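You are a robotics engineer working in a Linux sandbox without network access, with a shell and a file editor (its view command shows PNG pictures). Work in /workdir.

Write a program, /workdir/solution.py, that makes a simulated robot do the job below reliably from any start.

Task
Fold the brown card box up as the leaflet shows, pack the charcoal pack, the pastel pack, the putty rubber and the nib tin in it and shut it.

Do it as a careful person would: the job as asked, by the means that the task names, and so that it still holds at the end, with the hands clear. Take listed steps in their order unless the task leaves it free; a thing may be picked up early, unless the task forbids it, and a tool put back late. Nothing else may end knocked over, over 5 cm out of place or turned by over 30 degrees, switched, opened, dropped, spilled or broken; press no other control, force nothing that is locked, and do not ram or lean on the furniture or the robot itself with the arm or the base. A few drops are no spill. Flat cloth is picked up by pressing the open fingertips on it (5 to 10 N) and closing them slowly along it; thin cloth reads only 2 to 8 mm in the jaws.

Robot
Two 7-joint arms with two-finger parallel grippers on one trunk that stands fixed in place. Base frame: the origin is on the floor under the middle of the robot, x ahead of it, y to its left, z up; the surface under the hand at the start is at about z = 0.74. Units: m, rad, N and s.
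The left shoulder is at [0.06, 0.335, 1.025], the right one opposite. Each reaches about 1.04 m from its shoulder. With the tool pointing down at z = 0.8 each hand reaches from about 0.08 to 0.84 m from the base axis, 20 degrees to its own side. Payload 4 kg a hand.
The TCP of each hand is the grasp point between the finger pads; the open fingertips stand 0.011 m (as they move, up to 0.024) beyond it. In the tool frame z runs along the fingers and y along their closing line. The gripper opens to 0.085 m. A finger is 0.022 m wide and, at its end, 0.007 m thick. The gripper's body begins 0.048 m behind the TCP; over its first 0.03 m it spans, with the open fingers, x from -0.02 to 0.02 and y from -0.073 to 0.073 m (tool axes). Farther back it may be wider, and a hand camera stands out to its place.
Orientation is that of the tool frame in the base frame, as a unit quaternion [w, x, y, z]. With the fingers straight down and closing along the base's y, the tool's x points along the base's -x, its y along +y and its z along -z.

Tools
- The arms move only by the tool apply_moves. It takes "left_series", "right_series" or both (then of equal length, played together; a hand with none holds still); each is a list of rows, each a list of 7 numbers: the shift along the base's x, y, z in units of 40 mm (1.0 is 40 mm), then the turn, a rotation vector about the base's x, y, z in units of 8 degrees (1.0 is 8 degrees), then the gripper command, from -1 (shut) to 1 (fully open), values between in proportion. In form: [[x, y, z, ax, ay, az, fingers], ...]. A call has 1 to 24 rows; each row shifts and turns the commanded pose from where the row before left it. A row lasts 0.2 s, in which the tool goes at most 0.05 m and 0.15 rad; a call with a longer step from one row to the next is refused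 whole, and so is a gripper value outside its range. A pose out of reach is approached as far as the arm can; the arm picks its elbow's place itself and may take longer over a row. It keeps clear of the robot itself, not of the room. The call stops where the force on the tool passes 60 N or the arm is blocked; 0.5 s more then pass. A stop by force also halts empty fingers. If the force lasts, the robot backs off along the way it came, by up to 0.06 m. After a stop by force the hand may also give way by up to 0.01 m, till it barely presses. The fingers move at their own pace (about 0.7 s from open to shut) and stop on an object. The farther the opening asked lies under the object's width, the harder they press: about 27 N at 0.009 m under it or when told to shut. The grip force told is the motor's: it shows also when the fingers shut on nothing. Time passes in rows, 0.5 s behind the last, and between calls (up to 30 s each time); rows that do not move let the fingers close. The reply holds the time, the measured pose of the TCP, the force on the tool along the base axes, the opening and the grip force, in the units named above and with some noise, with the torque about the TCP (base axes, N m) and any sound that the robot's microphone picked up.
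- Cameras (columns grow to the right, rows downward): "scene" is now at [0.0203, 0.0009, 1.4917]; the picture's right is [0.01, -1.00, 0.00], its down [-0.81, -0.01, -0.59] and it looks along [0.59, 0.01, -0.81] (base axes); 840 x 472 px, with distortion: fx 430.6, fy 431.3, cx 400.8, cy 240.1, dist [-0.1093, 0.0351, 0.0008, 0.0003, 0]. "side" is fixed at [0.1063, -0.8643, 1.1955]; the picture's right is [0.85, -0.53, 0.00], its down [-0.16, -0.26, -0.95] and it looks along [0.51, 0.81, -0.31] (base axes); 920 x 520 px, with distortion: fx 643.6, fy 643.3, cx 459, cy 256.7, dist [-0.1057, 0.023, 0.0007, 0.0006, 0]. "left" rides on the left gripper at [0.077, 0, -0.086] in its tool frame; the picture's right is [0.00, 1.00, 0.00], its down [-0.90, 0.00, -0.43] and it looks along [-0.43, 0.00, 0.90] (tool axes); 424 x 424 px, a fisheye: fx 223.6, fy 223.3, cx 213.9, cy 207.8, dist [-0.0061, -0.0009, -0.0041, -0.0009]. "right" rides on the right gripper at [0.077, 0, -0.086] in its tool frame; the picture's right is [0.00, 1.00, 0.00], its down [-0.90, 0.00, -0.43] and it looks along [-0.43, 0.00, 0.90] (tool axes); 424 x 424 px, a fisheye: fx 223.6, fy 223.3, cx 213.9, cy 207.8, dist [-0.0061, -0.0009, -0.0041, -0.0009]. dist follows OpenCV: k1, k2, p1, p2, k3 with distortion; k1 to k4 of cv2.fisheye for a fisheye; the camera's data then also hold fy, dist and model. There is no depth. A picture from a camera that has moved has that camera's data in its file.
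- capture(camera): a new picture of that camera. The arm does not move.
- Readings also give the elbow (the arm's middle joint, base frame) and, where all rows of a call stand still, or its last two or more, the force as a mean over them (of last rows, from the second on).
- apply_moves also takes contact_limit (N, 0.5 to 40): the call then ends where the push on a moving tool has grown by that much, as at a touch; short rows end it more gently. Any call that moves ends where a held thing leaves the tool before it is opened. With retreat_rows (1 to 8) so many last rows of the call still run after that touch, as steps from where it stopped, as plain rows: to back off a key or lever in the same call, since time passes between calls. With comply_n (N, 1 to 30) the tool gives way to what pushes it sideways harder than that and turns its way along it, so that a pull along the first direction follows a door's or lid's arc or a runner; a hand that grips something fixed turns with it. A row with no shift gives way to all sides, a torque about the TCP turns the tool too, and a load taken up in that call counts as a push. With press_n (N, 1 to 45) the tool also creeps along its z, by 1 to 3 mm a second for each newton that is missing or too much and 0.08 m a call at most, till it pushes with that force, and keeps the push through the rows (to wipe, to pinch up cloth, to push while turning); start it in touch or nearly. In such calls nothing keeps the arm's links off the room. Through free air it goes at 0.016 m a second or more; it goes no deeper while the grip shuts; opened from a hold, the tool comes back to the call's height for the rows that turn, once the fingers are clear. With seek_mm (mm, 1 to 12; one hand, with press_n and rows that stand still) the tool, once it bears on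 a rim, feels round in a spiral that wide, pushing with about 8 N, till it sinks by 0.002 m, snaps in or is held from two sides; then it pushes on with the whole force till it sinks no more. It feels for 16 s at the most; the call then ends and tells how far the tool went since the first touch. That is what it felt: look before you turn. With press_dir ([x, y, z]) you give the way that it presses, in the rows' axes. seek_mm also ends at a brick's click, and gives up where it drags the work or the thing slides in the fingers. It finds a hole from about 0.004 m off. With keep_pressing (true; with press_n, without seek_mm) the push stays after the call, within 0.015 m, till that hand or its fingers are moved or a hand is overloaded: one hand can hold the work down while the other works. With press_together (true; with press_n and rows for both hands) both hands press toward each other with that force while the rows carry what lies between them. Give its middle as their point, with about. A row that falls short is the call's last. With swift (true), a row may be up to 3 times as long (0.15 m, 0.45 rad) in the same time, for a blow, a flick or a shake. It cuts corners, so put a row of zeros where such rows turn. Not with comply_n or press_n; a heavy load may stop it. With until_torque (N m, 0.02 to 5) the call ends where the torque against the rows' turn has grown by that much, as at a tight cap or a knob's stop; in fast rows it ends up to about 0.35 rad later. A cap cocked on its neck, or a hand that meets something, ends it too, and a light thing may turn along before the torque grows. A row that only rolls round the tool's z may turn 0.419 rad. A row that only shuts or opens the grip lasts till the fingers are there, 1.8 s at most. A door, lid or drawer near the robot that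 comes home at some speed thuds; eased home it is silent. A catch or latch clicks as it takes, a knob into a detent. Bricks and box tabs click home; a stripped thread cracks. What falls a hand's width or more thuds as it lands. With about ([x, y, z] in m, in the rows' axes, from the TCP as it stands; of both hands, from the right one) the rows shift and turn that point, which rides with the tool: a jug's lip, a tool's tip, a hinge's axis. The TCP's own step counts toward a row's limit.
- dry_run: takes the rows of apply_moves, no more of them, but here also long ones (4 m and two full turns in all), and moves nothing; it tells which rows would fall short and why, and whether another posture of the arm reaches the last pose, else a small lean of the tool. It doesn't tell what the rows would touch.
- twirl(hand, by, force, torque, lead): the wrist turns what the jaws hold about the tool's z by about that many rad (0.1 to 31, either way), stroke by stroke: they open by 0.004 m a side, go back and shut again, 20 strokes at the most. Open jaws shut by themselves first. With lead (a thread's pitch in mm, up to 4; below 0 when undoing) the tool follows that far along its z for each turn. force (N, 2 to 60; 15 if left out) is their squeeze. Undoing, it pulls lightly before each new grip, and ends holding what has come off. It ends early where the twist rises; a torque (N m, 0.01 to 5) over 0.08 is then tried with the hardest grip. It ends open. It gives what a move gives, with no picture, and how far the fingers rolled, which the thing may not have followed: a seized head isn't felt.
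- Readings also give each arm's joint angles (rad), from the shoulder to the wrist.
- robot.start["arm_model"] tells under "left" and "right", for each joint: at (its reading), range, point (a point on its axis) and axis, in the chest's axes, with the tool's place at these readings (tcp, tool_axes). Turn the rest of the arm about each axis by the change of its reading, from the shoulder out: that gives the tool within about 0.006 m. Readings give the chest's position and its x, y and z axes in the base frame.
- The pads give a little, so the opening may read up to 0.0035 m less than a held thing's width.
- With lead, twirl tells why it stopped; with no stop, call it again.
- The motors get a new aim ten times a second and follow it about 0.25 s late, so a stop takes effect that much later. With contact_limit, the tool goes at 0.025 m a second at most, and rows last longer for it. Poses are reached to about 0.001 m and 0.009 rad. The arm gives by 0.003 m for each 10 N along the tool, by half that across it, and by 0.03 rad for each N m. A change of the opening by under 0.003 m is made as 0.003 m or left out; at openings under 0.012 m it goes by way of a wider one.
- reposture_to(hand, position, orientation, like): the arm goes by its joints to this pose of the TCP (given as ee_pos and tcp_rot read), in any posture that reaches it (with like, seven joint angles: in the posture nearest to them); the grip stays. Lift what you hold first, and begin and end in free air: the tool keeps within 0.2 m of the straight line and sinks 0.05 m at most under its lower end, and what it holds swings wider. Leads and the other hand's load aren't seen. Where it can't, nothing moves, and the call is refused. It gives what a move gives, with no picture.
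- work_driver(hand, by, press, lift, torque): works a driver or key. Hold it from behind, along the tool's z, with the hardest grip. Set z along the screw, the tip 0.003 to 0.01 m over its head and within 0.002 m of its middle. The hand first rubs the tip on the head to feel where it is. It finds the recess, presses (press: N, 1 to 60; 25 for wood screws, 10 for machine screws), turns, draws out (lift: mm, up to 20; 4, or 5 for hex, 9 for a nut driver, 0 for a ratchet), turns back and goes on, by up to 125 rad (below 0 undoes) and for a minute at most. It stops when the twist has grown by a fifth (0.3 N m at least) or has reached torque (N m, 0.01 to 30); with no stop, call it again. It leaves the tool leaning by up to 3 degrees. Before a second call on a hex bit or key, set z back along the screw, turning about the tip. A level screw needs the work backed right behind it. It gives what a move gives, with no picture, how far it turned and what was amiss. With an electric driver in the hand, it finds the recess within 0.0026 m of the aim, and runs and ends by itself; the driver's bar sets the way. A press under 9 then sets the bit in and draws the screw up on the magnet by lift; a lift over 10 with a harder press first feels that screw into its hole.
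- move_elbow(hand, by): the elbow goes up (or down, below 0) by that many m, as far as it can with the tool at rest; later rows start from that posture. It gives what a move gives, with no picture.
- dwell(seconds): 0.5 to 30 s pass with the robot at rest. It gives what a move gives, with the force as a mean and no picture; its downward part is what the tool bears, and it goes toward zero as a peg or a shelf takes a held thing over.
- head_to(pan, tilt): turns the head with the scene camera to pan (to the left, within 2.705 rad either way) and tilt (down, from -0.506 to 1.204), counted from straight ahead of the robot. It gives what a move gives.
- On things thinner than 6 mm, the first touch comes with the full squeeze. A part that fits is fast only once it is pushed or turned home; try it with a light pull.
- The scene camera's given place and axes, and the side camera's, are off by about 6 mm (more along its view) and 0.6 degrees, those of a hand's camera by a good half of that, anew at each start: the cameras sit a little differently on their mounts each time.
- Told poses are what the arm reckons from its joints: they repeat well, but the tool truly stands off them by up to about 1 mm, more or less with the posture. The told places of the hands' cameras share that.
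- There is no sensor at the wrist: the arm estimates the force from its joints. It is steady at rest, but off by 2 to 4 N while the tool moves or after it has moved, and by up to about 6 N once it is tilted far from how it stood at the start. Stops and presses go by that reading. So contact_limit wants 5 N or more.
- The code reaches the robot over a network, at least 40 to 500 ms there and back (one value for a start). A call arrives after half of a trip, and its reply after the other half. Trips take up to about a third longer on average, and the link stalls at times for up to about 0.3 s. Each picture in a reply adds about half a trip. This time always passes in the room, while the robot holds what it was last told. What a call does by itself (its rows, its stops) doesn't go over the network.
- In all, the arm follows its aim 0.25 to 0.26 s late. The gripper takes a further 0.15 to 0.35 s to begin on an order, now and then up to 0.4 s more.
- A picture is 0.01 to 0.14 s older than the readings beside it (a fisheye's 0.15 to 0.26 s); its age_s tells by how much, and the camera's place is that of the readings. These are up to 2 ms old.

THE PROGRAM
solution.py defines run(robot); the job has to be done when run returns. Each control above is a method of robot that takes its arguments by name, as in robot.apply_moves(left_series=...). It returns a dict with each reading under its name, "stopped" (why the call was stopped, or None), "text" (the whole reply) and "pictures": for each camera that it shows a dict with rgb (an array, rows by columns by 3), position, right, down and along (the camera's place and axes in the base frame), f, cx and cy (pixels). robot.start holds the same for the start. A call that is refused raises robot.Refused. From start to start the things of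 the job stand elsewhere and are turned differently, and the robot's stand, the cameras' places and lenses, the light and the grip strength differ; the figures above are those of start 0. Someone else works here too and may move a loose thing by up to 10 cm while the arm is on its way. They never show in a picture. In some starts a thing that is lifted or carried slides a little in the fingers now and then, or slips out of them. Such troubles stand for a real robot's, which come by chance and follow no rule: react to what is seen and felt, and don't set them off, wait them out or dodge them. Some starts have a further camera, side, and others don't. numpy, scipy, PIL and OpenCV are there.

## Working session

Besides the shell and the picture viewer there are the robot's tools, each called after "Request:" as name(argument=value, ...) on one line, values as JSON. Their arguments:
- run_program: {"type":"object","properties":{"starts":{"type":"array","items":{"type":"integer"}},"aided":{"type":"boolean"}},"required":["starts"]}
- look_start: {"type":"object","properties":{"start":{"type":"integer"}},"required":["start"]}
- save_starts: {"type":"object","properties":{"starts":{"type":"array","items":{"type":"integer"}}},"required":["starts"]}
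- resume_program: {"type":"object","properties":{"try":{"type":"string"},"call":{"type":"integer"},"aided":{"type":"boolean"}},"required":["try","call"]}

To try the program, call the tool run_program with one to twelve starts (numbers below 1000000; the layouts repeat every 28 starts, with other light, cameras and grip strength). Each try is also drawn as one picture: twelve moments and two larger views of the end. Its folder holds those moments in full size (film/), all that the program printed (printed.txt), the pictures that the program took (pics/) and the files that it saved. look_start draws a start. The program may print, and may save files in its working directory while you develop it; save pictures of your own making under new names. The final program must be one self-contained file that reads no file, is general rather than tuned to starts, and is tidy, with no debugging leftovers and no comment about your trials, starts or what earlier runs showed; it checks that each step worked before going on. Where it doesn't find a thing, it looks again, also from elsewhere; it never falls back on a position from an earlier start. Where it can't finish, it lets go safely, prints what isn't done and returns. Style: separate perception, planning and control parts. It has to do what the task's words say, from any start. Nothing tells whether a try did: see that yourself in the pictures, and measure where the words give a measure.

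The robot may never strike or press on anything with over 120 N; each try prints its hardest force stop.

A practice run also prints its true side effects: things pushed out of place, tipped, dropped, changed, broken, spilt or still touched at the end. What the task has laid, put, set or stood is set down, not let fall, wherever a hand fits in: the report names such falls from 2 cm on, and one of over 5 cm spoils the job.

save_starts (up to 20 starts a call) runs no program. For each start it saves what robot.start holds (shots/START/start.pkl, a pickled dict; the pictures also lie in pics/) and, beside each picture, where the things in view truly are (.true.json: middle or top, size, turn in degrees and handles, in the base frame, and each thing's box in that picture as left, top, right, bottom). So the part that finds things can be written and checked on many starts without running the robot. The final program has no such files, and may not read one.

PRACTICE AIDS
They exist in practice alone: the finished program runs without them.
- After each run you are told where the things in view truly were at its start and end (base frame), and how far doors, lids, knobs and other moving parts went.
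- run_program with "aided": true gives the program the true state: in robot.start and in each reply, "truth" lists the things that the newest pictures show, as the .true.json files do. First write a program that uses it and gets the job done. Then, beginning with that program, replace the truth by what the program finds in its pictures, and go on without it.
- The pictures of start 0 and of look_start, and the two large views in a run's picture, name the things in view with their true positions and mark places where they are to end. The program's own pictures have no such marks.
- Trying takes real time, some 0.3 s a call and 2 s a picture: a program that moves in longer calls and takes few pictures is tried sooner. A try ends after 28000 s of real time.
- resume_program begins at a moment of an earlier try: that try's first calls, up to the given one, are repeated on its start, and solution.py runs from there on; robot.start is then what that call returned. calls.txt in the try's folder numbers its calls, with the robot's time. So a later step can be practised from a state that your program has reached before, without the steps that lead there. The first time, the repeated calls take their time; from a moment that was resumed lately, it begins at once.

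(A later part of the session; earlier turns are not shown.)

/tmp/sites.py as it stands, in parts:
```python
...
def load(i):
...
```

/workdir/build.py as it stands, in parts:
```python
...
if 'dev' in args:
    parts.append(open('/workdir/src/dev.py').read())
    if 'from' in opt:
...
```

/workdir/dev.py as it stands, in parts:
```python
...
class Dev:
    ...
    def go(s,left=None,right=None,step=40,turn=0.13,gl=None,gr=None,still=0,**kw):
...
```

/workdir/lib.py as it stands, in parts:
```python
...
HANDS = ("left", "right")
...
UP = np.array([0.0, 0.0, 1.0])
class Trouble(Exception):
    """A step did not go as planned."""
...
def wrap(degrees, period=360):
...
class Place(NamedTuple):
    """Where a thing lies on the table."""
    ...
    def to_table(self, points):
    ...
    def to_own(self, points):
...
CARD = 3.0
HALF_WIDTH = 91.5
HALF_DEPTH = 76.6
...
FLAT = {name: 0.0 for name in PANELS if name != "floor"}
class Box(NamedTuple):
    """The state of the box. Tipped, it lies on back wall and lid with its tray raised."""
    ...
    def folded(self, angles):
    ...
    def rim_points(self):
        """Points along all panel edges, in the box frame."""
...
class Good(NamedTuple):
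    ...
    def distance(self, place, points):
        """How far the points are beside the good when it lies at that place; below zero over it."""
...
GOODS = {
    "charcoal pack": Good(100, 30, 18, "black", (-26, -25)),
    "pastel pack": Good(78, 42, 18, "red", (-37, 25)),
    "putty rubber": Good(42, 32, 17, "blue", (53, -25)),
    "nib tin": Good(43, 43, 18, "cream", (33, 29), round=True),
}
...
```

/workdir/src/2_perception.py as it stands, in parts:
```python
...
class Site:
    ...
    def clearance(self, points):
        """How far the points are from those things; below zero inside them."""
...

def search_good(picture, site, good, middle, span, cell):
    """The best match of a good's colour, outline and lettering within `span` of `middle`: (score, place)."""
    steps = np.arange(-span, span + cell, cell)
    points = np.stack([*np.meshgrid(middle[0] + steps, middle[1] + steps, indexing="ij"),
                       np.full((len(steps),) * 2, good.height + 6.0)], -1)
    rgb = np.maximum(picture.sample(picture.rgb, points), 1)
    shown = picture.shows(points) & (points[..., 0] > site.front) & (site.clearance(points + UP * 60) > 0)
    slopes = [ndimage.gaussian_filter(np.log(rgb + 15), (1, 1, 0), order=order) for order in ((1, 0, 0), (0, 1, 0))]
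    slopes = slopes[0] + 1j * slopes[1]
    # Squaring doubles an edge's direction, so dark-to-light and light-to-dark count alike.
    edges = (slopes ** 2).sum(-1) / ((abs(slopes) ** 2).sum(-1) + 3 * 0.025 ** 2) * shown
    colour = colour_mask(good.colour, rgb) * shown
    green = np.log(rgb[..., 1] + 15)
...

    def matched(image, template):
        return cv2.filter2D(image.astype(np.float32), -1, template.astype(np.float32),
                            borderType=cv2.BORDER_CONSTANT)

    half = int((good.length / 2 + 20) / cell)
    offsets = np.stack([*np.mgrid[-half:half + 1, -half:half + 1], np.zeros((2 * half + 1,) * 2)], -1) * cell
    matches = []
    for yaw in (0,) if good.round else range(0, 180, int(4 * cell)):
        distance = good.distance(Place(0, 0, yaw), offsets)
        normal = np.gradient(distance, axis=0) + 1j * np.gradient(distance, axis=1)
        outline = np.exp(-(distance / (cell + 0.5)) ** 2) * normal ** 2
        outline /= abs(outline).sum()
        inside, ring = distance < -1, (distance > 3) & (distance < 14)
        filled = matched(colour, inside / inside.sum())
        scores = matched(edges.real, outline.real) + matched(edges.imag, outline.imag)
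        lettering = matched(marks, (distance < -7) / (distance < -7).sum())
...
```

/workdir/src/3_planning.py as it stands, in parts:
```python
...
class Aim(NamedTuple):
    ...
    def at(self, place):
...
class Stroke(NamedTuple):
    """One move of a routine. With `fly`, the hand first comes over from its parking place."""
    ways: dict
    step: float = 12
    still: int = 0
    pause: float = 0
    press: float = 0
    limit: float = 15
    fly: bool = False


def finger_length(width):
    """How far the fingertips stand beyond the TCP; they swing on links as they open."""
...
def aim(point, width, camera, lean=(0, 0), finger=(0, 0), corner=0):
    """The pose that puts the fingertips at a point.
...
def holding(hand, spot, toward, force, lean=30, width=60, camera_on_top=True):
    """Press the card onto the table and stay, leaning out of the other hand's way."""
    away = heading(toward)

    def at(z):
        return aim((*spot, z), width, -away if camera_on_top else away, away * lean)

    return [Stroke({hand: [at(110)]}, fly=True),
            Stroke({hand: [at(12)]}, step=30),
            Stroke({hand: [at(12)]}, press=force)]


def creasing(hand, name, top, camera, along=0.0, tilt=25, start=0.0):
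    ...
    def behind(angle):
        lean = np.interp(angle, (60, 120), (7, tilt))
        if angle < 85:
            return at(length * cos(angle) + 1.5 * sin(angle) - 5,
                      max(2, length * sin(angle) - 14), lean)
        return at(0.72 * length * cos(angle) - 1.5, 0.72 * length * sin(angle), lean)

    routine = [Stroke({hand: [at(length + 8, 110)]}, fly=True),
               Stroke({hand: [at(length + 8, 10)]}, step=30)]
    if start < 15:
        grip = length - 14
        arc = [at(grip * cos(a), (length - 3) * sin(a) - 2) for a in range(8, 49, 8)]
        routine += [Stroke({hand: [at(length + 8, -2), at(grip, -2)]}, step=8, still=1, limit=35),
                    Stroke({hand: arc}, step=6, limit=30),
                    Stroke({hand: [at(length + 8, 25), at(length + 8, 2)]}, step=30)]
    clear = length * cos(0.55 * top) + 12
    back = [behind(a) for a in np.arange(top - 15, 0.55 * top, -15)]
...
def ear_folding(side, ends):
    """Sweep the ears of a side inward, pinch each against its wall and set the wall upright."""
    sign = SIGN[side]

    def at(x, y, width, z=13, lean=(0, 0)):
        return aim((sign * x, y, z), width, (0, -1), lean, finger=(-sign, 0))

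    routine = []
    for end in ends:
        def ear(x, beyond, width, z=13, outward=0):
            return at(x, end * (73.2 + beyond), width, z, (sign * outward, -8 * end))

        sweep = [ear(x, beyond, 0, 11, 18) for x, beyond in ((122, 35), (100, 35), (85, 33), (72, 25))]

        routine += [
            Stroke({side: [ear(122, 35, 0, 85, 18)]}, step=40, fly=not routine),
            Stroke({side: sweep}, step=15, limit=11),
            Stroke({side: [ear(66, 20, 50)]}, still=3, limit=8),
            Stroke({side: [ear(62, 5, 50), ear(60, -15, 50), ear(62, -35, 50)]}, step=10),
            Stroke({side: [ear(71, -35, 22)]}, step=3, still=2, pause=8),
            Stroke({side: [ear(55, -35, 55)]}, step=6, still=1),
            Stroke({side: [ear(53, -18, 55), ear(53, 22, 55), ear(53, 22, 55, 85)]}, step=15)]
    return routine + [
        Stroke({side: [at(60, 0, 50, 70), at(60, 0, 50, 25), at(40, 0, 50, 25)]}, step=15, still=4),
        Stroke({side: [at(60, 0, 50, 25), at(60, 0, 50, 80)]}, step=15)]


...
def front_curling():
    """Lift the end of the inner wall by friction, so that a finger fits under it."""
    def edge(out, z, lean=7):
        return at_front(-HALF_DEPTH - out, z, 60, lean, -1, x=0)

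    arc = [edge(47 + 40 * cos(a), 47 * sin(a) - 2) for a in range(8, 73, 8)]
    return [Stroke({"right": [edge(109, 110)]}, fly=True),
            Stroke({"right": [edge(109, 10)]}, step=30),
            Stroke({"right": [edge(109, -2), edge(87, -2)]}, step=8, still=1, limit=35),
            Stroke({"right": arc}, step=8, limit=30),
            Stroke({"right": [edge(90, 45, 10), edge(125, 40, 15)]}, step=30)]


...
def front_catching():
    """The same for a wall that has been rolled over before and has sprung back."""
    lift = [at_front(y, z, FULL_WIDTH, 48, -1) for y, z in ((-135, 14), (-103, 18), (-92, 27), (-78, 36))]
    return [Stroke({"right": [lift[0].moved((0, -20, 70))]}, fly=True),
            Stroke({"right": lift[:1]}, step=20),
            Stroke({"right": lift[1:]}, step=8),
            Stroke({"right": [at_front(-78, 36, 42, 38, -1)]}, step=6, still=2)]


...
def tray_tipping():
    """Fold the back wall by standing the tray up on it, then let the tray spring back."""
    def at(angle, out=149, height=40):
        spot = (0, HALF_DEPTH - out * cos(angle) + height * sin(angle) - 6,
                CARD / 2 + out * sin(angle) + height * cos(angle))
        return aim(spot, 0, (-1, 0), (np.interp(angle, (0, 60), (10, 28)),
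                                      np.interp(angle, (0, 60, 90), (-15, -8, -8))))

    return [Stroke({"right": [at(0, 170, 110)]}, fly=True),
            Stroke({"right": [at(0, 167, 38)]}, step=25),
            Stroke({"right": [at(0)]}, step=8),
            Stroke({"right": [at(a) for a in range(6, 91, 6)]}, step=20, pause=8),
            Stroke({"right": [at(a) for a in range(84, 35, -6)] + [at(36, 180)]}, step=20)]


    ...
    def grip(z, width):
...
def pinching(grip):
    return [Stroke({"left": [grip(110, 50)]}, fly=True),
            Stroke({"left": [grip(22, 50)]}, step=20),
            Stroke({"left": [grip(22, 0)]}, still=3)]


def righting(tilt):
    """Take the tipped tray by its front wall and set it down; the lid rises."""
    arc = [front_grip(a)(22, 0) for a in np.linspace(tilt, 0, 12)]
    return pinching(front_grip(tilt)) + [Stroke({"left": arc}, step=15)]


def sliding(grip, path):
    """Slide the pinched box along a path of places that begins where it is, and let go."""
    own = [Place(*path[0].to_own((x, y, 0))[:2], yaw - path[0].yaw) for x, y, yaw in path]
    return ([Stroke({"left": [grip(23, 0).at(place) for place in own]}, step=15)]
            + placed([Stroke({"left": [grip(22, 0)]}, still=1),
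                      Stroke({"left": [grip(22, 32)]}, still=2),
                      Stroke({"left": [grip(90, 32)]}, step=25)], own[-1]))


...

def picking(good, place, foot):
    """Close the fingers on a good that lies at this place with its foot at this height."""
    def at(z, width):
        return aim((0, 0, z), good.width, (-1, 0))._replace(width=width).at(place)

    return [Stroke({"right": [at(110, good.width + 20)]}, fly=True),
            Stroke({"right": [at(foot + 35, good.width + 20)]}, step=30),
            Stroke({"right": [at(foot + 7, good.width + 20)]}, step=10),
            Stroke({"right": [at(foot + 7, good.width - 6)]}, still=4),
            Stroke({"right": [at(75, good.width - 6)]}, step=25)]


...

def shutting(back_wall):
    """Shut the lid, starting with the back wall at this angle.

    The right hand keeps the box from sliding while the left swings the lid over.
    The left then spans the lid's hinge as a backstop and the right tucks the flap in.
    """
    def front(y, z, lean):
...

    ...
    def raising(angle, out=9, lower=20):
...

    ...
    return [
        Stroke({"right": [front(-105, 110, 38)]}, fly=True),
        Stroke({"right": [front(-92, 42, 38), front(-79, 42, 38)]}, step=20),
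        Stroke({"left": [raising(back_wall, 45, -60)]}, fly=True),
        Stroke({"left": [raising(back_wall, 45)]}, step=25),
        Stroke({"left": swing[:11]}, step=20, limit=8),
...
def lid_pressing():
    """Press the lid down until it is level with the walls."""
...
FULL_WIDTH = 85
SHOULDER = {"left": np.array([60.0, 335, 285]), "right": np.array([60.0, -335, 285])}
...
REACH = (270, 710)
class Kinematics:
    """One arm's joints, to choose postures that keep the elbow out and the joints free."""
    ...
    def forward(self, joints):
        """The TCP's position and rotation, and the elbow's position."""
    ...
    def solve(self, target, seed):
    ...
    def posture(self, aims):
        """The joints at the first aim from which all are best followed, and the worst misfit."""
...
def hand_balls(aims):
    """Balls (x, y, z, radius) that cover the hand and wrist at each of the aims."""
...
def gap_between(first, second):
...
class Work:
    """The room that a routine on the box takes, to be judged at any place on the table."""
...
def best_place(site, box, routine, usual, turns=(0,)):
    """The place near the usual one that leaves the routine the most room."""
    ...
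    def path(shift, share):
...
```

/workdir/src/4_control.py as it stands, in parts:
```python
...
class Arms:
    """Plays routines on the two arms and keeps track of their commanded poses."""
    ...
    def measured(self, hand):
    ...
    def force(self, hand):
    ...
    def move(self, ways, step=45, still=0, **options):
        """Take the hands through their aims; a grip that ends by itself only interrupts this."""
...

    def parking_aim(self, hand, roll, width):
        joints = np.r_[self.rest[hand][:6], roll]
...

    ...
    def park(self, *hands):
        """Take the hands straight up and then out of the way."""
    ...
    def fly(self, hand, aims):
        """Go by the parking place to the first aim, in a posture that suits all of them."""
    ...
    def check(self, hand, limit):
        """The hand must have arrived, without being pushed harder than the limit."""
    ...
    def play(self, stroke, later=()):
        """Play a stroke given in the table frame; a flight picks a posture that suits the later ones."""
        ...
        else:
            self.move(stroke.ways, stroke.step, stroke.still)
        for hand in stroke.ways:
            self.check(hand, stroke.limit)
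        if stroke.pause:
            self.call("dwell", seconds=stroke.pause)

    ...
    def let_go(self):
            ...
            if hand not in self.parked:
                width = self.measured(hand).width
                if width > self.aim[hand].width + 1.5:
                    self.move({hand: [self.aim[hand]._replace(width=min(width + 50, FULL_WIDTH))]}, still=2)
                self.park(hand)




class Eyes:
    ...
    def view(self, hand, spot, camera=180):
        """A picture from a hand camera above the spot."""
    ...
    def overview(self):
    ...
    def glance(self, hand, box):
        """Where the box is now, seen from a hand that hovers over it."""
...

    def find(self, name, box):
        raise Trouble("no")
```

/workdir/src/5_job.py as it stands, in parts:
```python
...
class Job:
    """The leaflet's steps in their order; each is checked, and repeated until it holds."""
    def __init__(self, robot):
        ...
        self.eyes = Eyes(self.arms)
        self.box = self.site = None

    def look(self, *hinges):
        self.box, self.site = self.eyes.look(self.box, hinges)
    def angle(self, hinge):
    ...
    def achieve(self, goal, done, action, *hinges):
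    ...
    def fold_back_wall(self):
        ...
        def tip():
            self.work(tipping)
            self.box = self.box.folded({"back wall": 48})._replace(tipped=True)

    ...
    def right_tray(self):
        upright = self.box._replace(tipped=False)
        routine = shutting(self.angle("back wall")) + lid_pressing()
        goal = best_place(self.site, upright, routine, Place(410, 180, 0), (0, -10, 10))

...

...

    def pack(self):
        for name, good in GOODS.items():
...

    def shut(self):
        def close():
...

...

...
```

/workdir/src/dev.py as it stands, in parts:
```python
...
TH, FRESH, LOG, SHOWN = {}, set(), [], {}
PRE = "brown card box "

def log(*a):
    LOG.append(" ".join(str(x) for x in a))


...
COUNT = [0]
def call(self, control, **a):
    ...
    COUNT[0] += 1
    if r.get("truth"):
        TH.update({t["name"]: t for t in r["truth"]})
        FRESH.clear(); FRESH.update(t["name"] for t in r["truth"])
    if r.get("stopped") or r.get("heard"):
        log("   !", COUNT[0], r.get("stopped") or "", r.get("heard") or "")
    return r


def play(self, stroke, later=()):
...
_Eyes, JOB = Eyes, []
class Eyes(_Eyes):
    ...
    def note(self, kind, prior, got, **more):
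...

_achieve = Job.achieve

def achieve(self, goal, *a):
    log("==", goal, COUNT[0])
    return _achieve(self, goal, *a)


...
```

```bash
cd /workdir && python3 - <<'E'
import re
def sub(f,a,b,n=1):
    s=open(f).read(); assert s.count(a)>=1,(f,a); open(f,'w').write(s.replace(a,b) if n==0 else s.replace(a,b,n))
P='src/3_planning.py'
s=open(P).read()
i,j=s.index('def picking('),s.index('def shutting(')
s=s[:i]+'''class Grasp(NamedTuple):
    """The right hand astride a good: the hand's place, the good's width and the lean toward the camera."""
    place: Place
    span: float
    lean: float = 0

    def pose(self, z, play):
        """With the fingertips at this height once they hold, and the jaws wider than the good by `play`."""
        holding = aim((0, 0, z), self.span, (-1, 0), (-self.lean, 0))
        return holding._replace(width=self.span + play).at(self.place)

    def carried(self, goal):
        return [self._replace(place=Place(*row)).pose(CARRYING, SQUEEZE) for row in np.linspace(self.place, goal, 5)]


HOVERING, CARRYING = 110, 70
WIDE, LOOSE, SQUEEZE = 20, 8, -6
GRASP_HEIGHT = 5


def seat_of(good, box):
    return Place(*box.place.to_table((*good.seat, 0))[:2], box.place.yaw)


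def lifting(grasp, foot):
    """Close on a good that stands at this height and lift it over the box's walls."""
    return [Stroke({"right": [grasp.pose(foot + GRASP_HEIGHT, WIDE)]}),
            Stroke({"right": [grasp.pose(foot + GRASP_HEIGHT, SQUEEZE)]}, still=4, holds=True),
            Stroke({"right": [grasp.pose(CARRYING, SQUEEZE)]}, step=15, holds=True)]


def releasing(grasp, z):
    return [Stroke({"right": [grasp.pose(z, LOOSE)]}, still=3),
            Stroke({"right": [grasp.pose(HOVERING, LOOSE)]}, step=20)]


def packing_poses():
    """The poses over the seats, to plan where the box is packed."""
    return [Stroke({"right": [Grasp(Place(*good.seat, 0), good.width).pose(z, 0)
                              for good in GOODS.values() for z in (CARD, HOVERING)]})]


'''+s[j:]
s=s.replace('''    """One move of a routine. With `fly`, the hand first comes over from its parking place."""''','''    """One move of a routine.

    With `fly`, the hand comes over from its parking place; with `guard`, it stops at a touch;
    with `holds`, something must be between its jaws afterwards.
    """''')
s=s.replace("    fly: bool = False\n","    fly: bool = False\n    guard: bool = False\n    holds: bool = False\n")
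s=s.replace("Stroke({hand: [at(12)]}, step=30),","Stroke({hand: [at(12)]}, guard=True),")
s=s.replace("Stroke({hand: [at(length + 8, 10)]}, step=30)]","Stroke({hand: [at(length + 8, 10)]}, guard=True)]")
s=s.replace('''            Stroke({side: sweep}, step=15, limit=11),''','''            Stroke({side: sweep[:1]}, guard=True),
            Stroke({side: sweep[1:]}, step=15, limit=11),''')
s=s.replace('[edge(109, 10)]}, step=30)','[edge(109, 10)]}, guard=True)')
s=s.replace('lift[:1]}, step=20)','lift[:1]}, guard=True)')
s=s.replace('[at(0, 167, 38)]}, step=25)','[at(0, 167, 38)]}, guard=True)')
s=s.replace('''[grip(22, 50)]}, step=20),
            Stroke({"left": [grip(22, 0)]}, still=3)]''','''[grip(22, 50)]}, guard=True),
            Stroke({"left": [grip(22, 0)]}, still=3, holds=True)]''')
s=s.replace('[Stroke({"left": arc}, step=15)]','[Stroke({"left": arc}, step=15, holds=True)]')
s=s.replace('for place in own]}, step=15)]','for place in own]}, step=15, holds=True)]')
s=s.replace('front(-79, 42, 38)]}, step=20)','front(-79, 42, 38)]}, guard=True)')
s=s.replace('[raising(back_wall, 45)]}, step=25)','[raising(back_wall, 45)]}, guard=True)')
s=s.rstrip('\n')+'''


def best_grasp(site, box, good, place, others):
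    """The grasp with most room in reach, toward tall things and beside the `others`: (good, place) pairs."""
    seat = seat_of(good, box)

    def merit(grasp):
        poses = [g.pose(z, WIDE) for g in (grasp, grasp._replace(place=seat)) for z in (10, HOVERING)]
        balls = hand_balls(poses)
        reach = np.linalg.norm(balls[:, -1, :3] - SHOULDER["right"], axis=1)
        tips = balls[0, [0, 3], :3]
        margin = min(12, REACH[1] - reach.max(), reach.min() - REACH[0] + 20,
                     (site.clearance(balls[..., :3] + UP * 60) - balls[..., 3]).min(),
                     gap_between(balls[0], np.insert(box.place.to_table(box.rim_points()), 3, 0, axis=1)),
                     *(other.distance(at, tips).min() - 8 for other, at in others))
        return margin - 0.2 * grasp.lean - 0.03 * abs(grasp.place.yaw + 20)

    turns = range(-360, 181, 30 if good.round else 90 if good.length < 60 else 180)
    return max((Grasp(place._replace(yaw=place.yaw + turn), good.length if turn % 180 else good.width, lean)
                for turn in turns if -250 < place.yaw + turn < 65 for lean in (0, 20)), key=merit)
'''
open(P,'w').write(s)

Q='src/2_perception.py'
sub(Q,'''def search_good(picture, site, good, middle, span, cell):
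    """The best match of a good's colour, outline and lettering within `span` of `middle`: (score, place)."""''','''def search_good(picture, site, good, middle, span, cell, foot=6.0, yaws=None):
    """The best match of a good's colour, outline and lettering within `span` of `middle`: (score, place)."""''')
sub(Q,"good.height + 6.0)","good.height + foot)")
sub(Q,"for yaw in (0,) if good.round else range(0, 180, int(4 * cell)):","for yaw in (0,) if good.round else yaws or range(0, 180, int(4 * cell)):")

C='src/4_control.py'
sub(C,'''    def parking_aim(''','''    def feel(self, hand, target):
        """Go slowly toward the target until the hand touches something; the height of the fingertips there."""
        try:
            self.move({hand: [target]}, step=2.5, contact_limit=7)
        except Trouble:
            pos, rot, width = self.measured(hand)
            return (pos + rot[:, 2] * finger_length(width))[2]
        raise Trouble(f"the {hand} hand felt nothing under it")

    def holds(self, hand):
        return self.measured(hand).width > self.aim[hand].width + 1.5

    def parking_aim(''')
sub(C,'''        else:
            self.move(stroke.ways, stroke.step, stroke.still)
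        for hand in stroke.ways:
            self.check(hand, stroke.limit)
''','''        elif stroke.guard:
            self.move(stroke.ways, step=5, contact_limit=10)
        else:
            self.move(stroke.ways, stroke.step, stroke.still)
        for hand in stroke.ways:
            self.check(hand, stroke.limit)
        if stroke.holds and not self.holds(hand):
            raise Trouble(f"the {hand} hand holds nothing")
''')
sub(C,'''                width = self.measured(hand).width
                if width > self.aim[hand].width + 1.5:
                    self.move({hand: [self.aim[hand]._replace(width=min(width + 50, FULL_WIDTH))]}, still=2)
                self.park(hand)



''','''                if self.holds(hand):
                    width = min(self.measured(hand).width + 50, FULL_WIDTH)
                    self.move({hand: [self.aim[hand]._replace(width=width)]}, still=2)
                self.park(hand)

''')
s=open(C).read(); i=s.index('    def find(self')
s=s[:i]+'''    def find(self, good, box, site, picture=None):
        """Where a good lies, seen from the head or else from a hand over the box and along the table."""
        spots = [box.place, *((x, y) for y in (-100, -350) for x in (350, 600))]
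        best = search_good(self.overview(), site, good, (500, 0), 480, 2.5)
        while best[0] < 0.65 and spots:
            spot = np.array(spots.pop(0)[:2])
            best = max(best, search_good(self.view("right", spot), site, good, spot, 220, 1.5))
        if best[0] < 0.35:
            raise Trouble(f"nothing like the {good.colour} one was found")
        return best[1]

    def below_hand(self, goods, site, middle):
        """The places of those of the goods that the hovering right hand sees."""
        picture = self.picture("right")
        matches = {good: search_good(picture, site, good, middle, 150, 1.25) for good in goods}
        return {good: place for good, (score, place) in matches.items() if score > 0.5}

    def in_hand(self, good, site, grasp):
        """How far along the jaws the carried good is off their middle."""
        yaw = grasp.place.yaw + 90 * (grasp.span != good.width)
        score, place = search_good(self.picture("right"), site, good, grasp.place, 90, 1.25,
                                   CARRYING - GRASP_HEIGHT, [yaw])
        along, across, _ = grasp.place.to_own((place.x, place.y, 0))
        return along if score > 0.3 and abs(across) < 5 else 0.0
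'''
s=s.replace(", site, picture=None):",", site):")
open(C,'w').write(s)

J='src/5_job.py'
s=open(J).read(); i,j=s.index('    def pack(self)'),s.index('    def shut(self)')
s=s[:i]+'''    def pick(self, good, place):
        """Take up a good that was seen at this place; returns the grasp."""
        grasp = best_grasp(self.site, self.box, good, place, [])
        self.arms.fly("right", [grasp.pose(HOVERING, WIDE), *grasp.carried(seat_of(good, self.box))])
        seen = self.eyes.below_hand(GOODS.values(), self.site, place)
        if good not in seen or np.hypot(seen[good].x - place.x, seen[good].y - place.y) > 40:
            raise Trouble("it is no longer where it was seen")
        better = best_grasp(self.site, self.box, good, seen.pop(good), seen.items())
        poses = [Grasp(Place(*row), *better[1:]).pose(HOVERING, WIDE) for row in np.linspace(grasp.place, better.place, 4)]
        self.arms.move({"right": poses + [better.pose(45, WIDE)]}, step=25)
        foot = self.arms.feel("right", better.pose(-12, WIDE))
        if foot > 14:
            raise Trouble("the fingers came down on something")
        for stroke in lifting(better, foot):
            self.arms.play(stroke)
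        return better

    def set_down(self, grasp, highest):
        """Lower the good until it stands, which has to be below `highest`, and let go."""
        height = self.arms.feel("right", grasp.pose(-5, SQUEEZE))
        if height > highest or not self.arms.holds("right"):
            raise Trouble("it did not come to stand")
        for stroke in releasing(grasp, height):
            self.arms.play(stroke)

    def carry(self, grasp, goal):
        self.arms.play(Stroke({"right": grasp.carried(goal)}, step=25, still=2, holds=True))
        return grasp._replace(place=goal)

    def stow(self, good):
        taken = grasp = self.pick(good, self.found[good])
        try:
            grasp = self.carry(grasp, seat_of(good, self.box))
            offset = self.eyes.in_hand(good, self.site, grasp)
            self.box = self.eyes.glance("right", self.box)
            seat = seat_of(good, self.box)
            grasp = self.carry(grasp, Place(*seat.to_table((-offset, 0, 0))[:2], seat.yaw))
            self.set_down(grasp, 35)
        except Trouble:
            if self.arms.holds("right"):
                self.set_down(self.carry(grasp, taken.place), 35)
            raise

    def packed(self, good):
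        place = self.found[good] = self.eyes.find(good, self.box, self.site)
        return all(abs(self.box.place.to_own((place.x, place.y, 0))[:2]) < (HALF_WIDTH, HALF_DEPTH))

    def pack(self):
        for name, good in GOODS.items():
            self.achieve(f"pack the {name}", lambda: self.packed(good), lambda: self.stow(good))

'''+s[j:]
s=s.replace("routine = shutting(self.angle(\"back wall\")) + lid_pressing()","routine = packing_poses() + shutting(self.angle(\"back wall\")) + lid_pressing()")
s=s.replace("        self.box = self.site = None\n","        self.box = self.site = None\n        self.found = {}\n")
s=s.replace('{"back wall": 48}','{"back wall": 38}')
open(J,'w').write(s)

D='src/dev.py'
s=open(D).read(); i,j=s.index('    def find(self, name, box)'),s.index('_achieve = Job.achieve')
s=s[:i]+'''    def versus(self, good, place):
        name = [n for n in GOODS if GOODS[n] == good][0]
        t = TH.get(name)
        return name, np.array(place), t and (np.array(place[:2]) - np.array(t["centre"][:2]) * 1000, round(wrap(place.yaw - t["yaw"], 180)), t["foot_top_z"])

    def find(self, good, box, site):
        try:
            place = super().find(good, box, site)
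            log("find", COUNT[0], len(self.taken), *self.versus(good, place))
            return place
        finally:
            self.note("find", box, None, good=tuple(good))

    def below_hand(self, goods, site, middle):
        seen = super().below_hand(goods, site, middle)
        for good, place in seen.items():
            log("below", *self.versus(good, place))
        self.note("below", JOB[0].box, None, middle=tuple(middle))
        return seen

    def in_hand(self, good, site, grasp):
        offset = super().in_hand(good, site, grasp)
        log("in hand", round(offset, 1), *self.versus(good, grasp.place))
        self.note("in_hand", JOB[0].box, None, good=tuple(good), grasp=(tuple(grasp.place), *grasp[1:]))
        return offset


_feel = Arms.feel


def feel(self, hand, target):
    z = _feel(self, hand, target)
    log("   feel", COUNT[0], round(z, 1), self.force(hand))
    return z


Arms.feel = feel
'''+s[j:]
s=s.replace('''    if r.get("truth"):
        TH.update''','''    if r.get("truth"):
        for t in r["truth"]:
            n = t["name"]
            if n in TH and "centre" in t and (n == "brown card box" or not n.startswith(PRE)):
                d = (np.array(t["centre"]) - TH[n]["centre"]) * 1000
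                if np.linalg.norm(d) > 12 and not any(self.holds(h) and self.reading[h + "_grasp_force"] > 3 for h in HANDS):
                    log("   MOVED", COUNT[0], control, n, d, round(wrap(t["yaw"] - TH[n]["yaw"])))
        TH.update''')
s=s.replace('''    log("==", goal, COUNT[0])
''','''    log("==", goal, COUNT[0], round(self.arms.reading.get("clock", 0)))
''')
s=s.replace('''def log(*a):
''','''_print = print


def print(*a):
    _print(*a); log("PRINT", *a)


def log(*a):
''')
open(D,'w').write(s)
E
python3 build.py lib && cat > /tmp/h3.py <<'E'
import sys; sys.path.insert(0,'/workdir')
from rec import *
import json,time
sites=pickle.load(open('/tmp/sites.pkl','rb'))
for s in range(28):
    d={}
    for f in glob.glob(f'shots/{s}/pics/*.true.json'):
        d.update({x['name']:x for x in json.load(open(f))['things']})
    st=pickle.load(open(f'shots/{s}/start.pkl','rb')); K=Kinematics(st,'right')
    box=Box(Place(0,0,0),FLAT).folded({'left side':88,'right side':88,'front wall':90,'wall top':84,'inner wall':96,'back wall':37,'lid flap':65,'left lid wing':94,'right lid wing':94,**{f'{a} {e} ear':93 for a in HANDS for e in('front','back')}})
    r=packing_poses()+shutting(37)+lid_pressing()
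    goal=best_place(sites[s],box,r,Place(410,180,0),(0,-10,10)); box=box._replace(place=goal)
    pl={g:Place(d[n]['centre'][0]*1000,d[n]['centre'][1]*1000,d[n]['yaw']%180*(not g.round)) for n,g in GOODS.items()}
    out=[]
    for g in GOODS.values():
        p=pl.pop(g); gr=best_grasp(sites[s],box,g,p,pl.items())
        aims=[gr.pose(110,20),gr.pose(10,20),*gr.carried(seat_of(g,box))]
        j,c=K.posture(aims); e=0
        for a in aims: j,_=K.solve(a,j); e=max(e,np.linalg.norm(K.forward(j)[0]-a.pos))
        out.append(f"{gr.place.yaw:4.0f} {gr.span} {gr.lean:2} e{e:.1f}")
    print(s,sites[s].front,np.array(goal),round(Work(box,r).margin(sites[s],goal)),' | '.join(out))
E
python3 /tmp/h3.py
```

```text
0 274.0 [410 180   0] 27  -78 30  0 e0.3 |  -80 42  0 e0.5 |    8 42  0 e0.4 |  -30 43  0 e0.5
1 270.0 [410 180   0] 27  -51 30  0 e0.3 |  -53 42  0 e0.4 |  -55 32  0 e0.4 |  -30 43  0 e0.5
2 322.0 [420 170   0] 26  -43 30  0 e0.4 |  -45 42  0 e0.4 |  -47 32  0 e0.4 |  -30 43  0 e0.4
3 222.0 [410 180   0] 27   42 30  0 e0.3 |   40 42  0 e0.4 |  -53 42  0 e0.4 |  -30 43  0 e0.5
4 258.0 [410 180   0] 27  -12 30  0 e0.4 |  -14 42  0 e0.4 |  -17 32  0 e0.4 |  -30 43  0 e0.5
5 222.0 [410 180   0] 27   17 30  0 e0.3 |   15 42  0 e0.5 |   13 32  0 e0.4 |  -30 43  0 e0.5
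6 226.0 [410 180   0] 27  -76 30  0 e0.3 |  -78 42  0 e0.4 |   10 42  0 e0.4 |  -30 43  0 e0.5
7 214.0 [410 180   0] 27   49 30  0 e9.0 |   47 42  0 e1.1 |  -45 42  0 e0.4 |  -30 43  0 e0.5
8 210.0 [410 180   0] 27  -94 30 20 e1.0 |  -96 42  0 e0.9 |   -9 42  0 e0.4 |  -30 43  0 e0.5
9 218.0 [410 180   0] 27  -18 30  0 e0.4 |  -21 42  0 e0.4 |  -23 32  0 e0.4 |  -30 43  0 e0.5
10 266.0 [380 200 -10] 22   29 30  0 e0.4 |   27 42  0 e0.5 |   24 32  0 e0.4 |  -30 43  0 e0.5
11 314.0 [410 180   0] 24  -77 30  0 e0.4 |  -80 42  0 e0.4 |    8 42  0 e0.4 |  -30 43  0 e0.5
12 274.0 [410 180  10] 24 -108 30  0 e0.4 | -110 42  0 e0.4 |  -22 42  0 e0.4 |  -30 43  0 e0.5
13 262.0 [410 180   0] 27  -65 30  0 e0.3 |  -67 42  0 e0.4 |   21 42  0 e0.4 |  -30 43  0 e0.6
14 222.0 [410 180   0] 27   64 30  0 e2.1 |   62 42  0 e0.8 |  -31 42  0 e0.4 |  -30 43  0 e0.5
15 266.0 [410 180   0] 27   32 30  0 e0.4 |   29 42  0 e0.4 |  -63 42  0 e0.4 |  -30 43  0 e0.5
16 222.0 [410 180   0] 27  -73 30  0 e0.4 |  -75 42  0 e0.4 |   12 42  0 e0.4 |  -30 43  0 e0.5
17 322.0 [420 170   0] 26   40 30  0 e1.0 |   38 42  0 e0.4 |  -55 42  0 e0.4 |  -30 43  0 e0.4
18 270.0 [410 180   0] 27  -86 30  0 e0.3 |  -89 42  0 e0.6 |   -1 42  0 e0.4 |  -30 43  0 e0.5
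19 218.0 [410 180   0] 27  -90 30  0 e0.4 |  -92 42  0 e0.4 |   -4 42  0 e0.4 |  -30 43  0 e0.5
20 226.0 [370 210   0] 21    6 30  0 e0.4 |    4 42  0 e0.5 |    2 32  0 e0.4 |  -30 43  0 e0.5
21 270.0 [410 180   0] 27  -98 30  0 e0.3 | -100 42  0 e0.4 |  -12 42  0 e0.4 |  -30 43  0 e0.5
22 226.0 [410 180   0] 27  -85 30  0 e0.4 |  -88 42  0 e0.4 |    0 42  0 e0.4 |  -30 43  0 e0.9
23 266.0 [410 180   0] 27  -38 30  0 e0.3 |  -40 42  0 e0.5 |  -42 32  0 e0.4 |  -30 43  0 e0.5
24 266.0 [390 180   0] 26  -21 30  0 e0.4 |  -24 42  0 e0.5 |  -26 32  0 e0.4 |  -30 43  0 e0.4
25 218.0 [410 180   0] 27 -108 30  0 e0.4 | -111 42  0 e0.4 |  -23 42  0 e0.4 |  -30 43  0 e0.5
26 262.0 [380 200 -10] 25    9 30  0 e0.4 |    6 42  0 e0.5 |    4 32  0 e0.4 |  -30 43  0 e0.5
27 278.0 [410 180   0] 27   37 30  0 e0.3 |   34 42  0 e0.4 |  -58 42  0 e0.4 |  -30 43  0 e0.5
```

```bash
cd /workdir && sed -i 's/-250 < place.yaw + turn < 65/-250 < place.yaw + turn < 35/' src/3_planning.py && python3 build.py dev from=041:right_tray && grep -n "" runs/041_start9/calls.txt | sed -n '1,3p;278,284p;358,366p' | cut -c1-150
```

```text
call 82
1:1 2.7 s apply_moves
2:2 4.4 s apply_moves
3:3 5.7 s head_to
278:278 726.3 s reposture_to
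279:279 728.5 s apply_moves
280:280 728.7 s capture
281:281 730.9 s apply_moves
282:282 732.2 s apply_moves
283:283 732.4 s capture
284:284 733.5 s reposture_to
358:358 932.6 s capture
359:359 937.2 s reposture_to
360:360 939.3 s apply_moves
361:361 939.5 s capture
362:362 941.5 s apply_moves
363:363 946.0 s reposture_to
364:364 948.5 s apply_moves
365:365 948.7 s capture
366:366 949.0 s capture
```

Request:
resume_program(try="041_start9", call=362, aided=true)

```text
start 9: the program ran to its end; ended at 1555 s after 275 calls; force stops 0; side effects: none; picture: runs/042_start9/film.png
truly, at the start (base frame, m): brown card box middle [0.384, 0.215, 0.741], turned -66.0 degrees; charcoal pack middle [0.555, 0.027, 0.757], turned -18.0 degrees; brown card box inside top [0.386, 0.216, 0.743], turned -66.0 degrees; pastel pack middle [0.529, -0.038, 0.757], turned -21.0 degrees; putty rubber middle [0.503, -0.103, 0.756], turned -23.0 degrees; nib tin middle [0.477, -0.168, 0.757], turned -22.0 degrees; goods board middle [0.515, -0.073, 0.744], turned -22.0 degrees; brown card box back wall middle [0.476, 0.256, 0.741], turned to -0.0 degrees (shut 90.0, open 0.0); brown card box right back ear middle [0.522, 0.151, 0.741], turned to 0.0 degrees (shut 90.0, open 0.0); brown card box lid middle [0.563, 0.294, 0.741], turned to 0.0 degrees (shut 90.0, open 0.0); brown card box right lid wing middle [0.608, 0.2, 0.741], turned to 0.0 degrees (shut 90.0, open 0.0); brown card box right side middle [0.431, 0.11, 0.741], turned to 0.0 degrees (shut 90.0, open 0.0); brown card box left back ear middle [0.429, 0.361, 0.741], turned to 0.0 degrees (shut 90.0, open 0.0); brown card box left lid wing middle [0.523, 0.392, 0.741], turned to 0.0 degrees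 (shut 90.0, open 0.0); brown card box left side middle [0.337, 0.321, 0.741], turned to 0.0 degrees (shut 90.0, open 0.0); brown card box lid flap middle [0.645, 0.331, 0.741], turned to 0.0 degrees (shut 90.0, open 0.0)
truly, at the end (base frame, m): brown card box middle [0.463, 0.157, 0.741], turned 1.0 degrees; charcoal pack middle [0.442, 0.126, 0.752], turned 1.0 degrees; brown card box inside top [0.463, 0.159, 0.743], turned 1.0 degrees; pastel pack middle [0.428, 0.18, 0.752], turned 1.0 degrees; putty rubber middle [0.527, 0.131, 0.751], turned 1.0 degrees; nib tin middle [0.505, 0.1, 0.764], turned 0.0 degrees; brown card box lid flap middle [0.463, 0.223, 0.925], turned to 65.3 degrees (shut 90.0, open 0.0); brown card box lid middle [0.462, 0.252, 0.849], turned to 47.5 degrees (shut 90.0, open 0.0); brown card box left lid wing middle [0.376, 0.233, 0.849], turned to 90.5 degrees (shut 90.0, open 0.0); brown card box right lid wing middle [0.548, 0.235, 0.849], turned to 95.6 degrees (shut 90.0, open 0.0); brown card box back wall middle [0.462, 0.248, 0.76], turned to 51.1 degrees (shut 90.0, open 0.0); brown card box left back ear middle [0.397, 0.227, 0.765], turned to 94.0 degrees (shut 90.0, open 0.0); brown card box right back ear middle [0.528, 0.229, 0.765], turned to 94.1 degrees (shut 90.0, open 0.0); brown card box left side middle [0.372, 0.156, 0.765], turned to 89.0 degrees (shut 90.0, open 0.0); brown card box right side middle [0.555, 0.158, 0.765], turned to 89.3 degrees (shut 90.0, open 0.0); goods board middle [0.517, -0.078, 0.744], turned -22.0 degrees
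truly, parts that move: brown card box back wall turns from 90 (shut) to 0 (open) degrees: -0 at the start, -0 to 90.6 on the way, 51.1 at the end; brown card box right back ear turns from 90 (shut) to 0 (open) degrees: 0 at the start, 0 to 94.1 on the way, 94.1 at the end; brown card box lid turns from 90 (shut) to 0 (open) degrees: 0 at the start, -0.8 to 81 on the way, 47.5 at the end; brown card box right lid wing turns from 90 (shut) to 0 (open) degrees: 0 at the start, 0 to 163.5 on the way, 95.6 at the end; brown card box right side turns from 90 (shut) to 0 (open) degrees: 0 at the start, 0 to 89.3 on the way, 89.3 at the end; brown card box left back ear turns from 90 (shut) to 0 (open) degrees: 0 at the start, 0 to 94 on the way, 94 at the end; brown card box left lid wing turns from 90 (shut) to 0 (open) degrees: 0 at the start, 0 to 158.3 on the way, 90.5 at the end; brown card box left side turns from 90 (shut) to 0 (open) degrees: 0 at the start, 0 to 89 on the way, 89 at the end
Trying to pack the nib tin: it did not come to stand.
Trying to pack the nib tin: the right hand holds nothing.
Trying to shut the lid: the right hand is 31 mm off its aim and feels 48 N.
Trying to shut the lid: the left hand is 9 mm off its aim and feels 25 N.
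Trying to shut the lid: the left hand is 13 mm off its aim and feels 31 N.
Not done: could not shut the lid.
```

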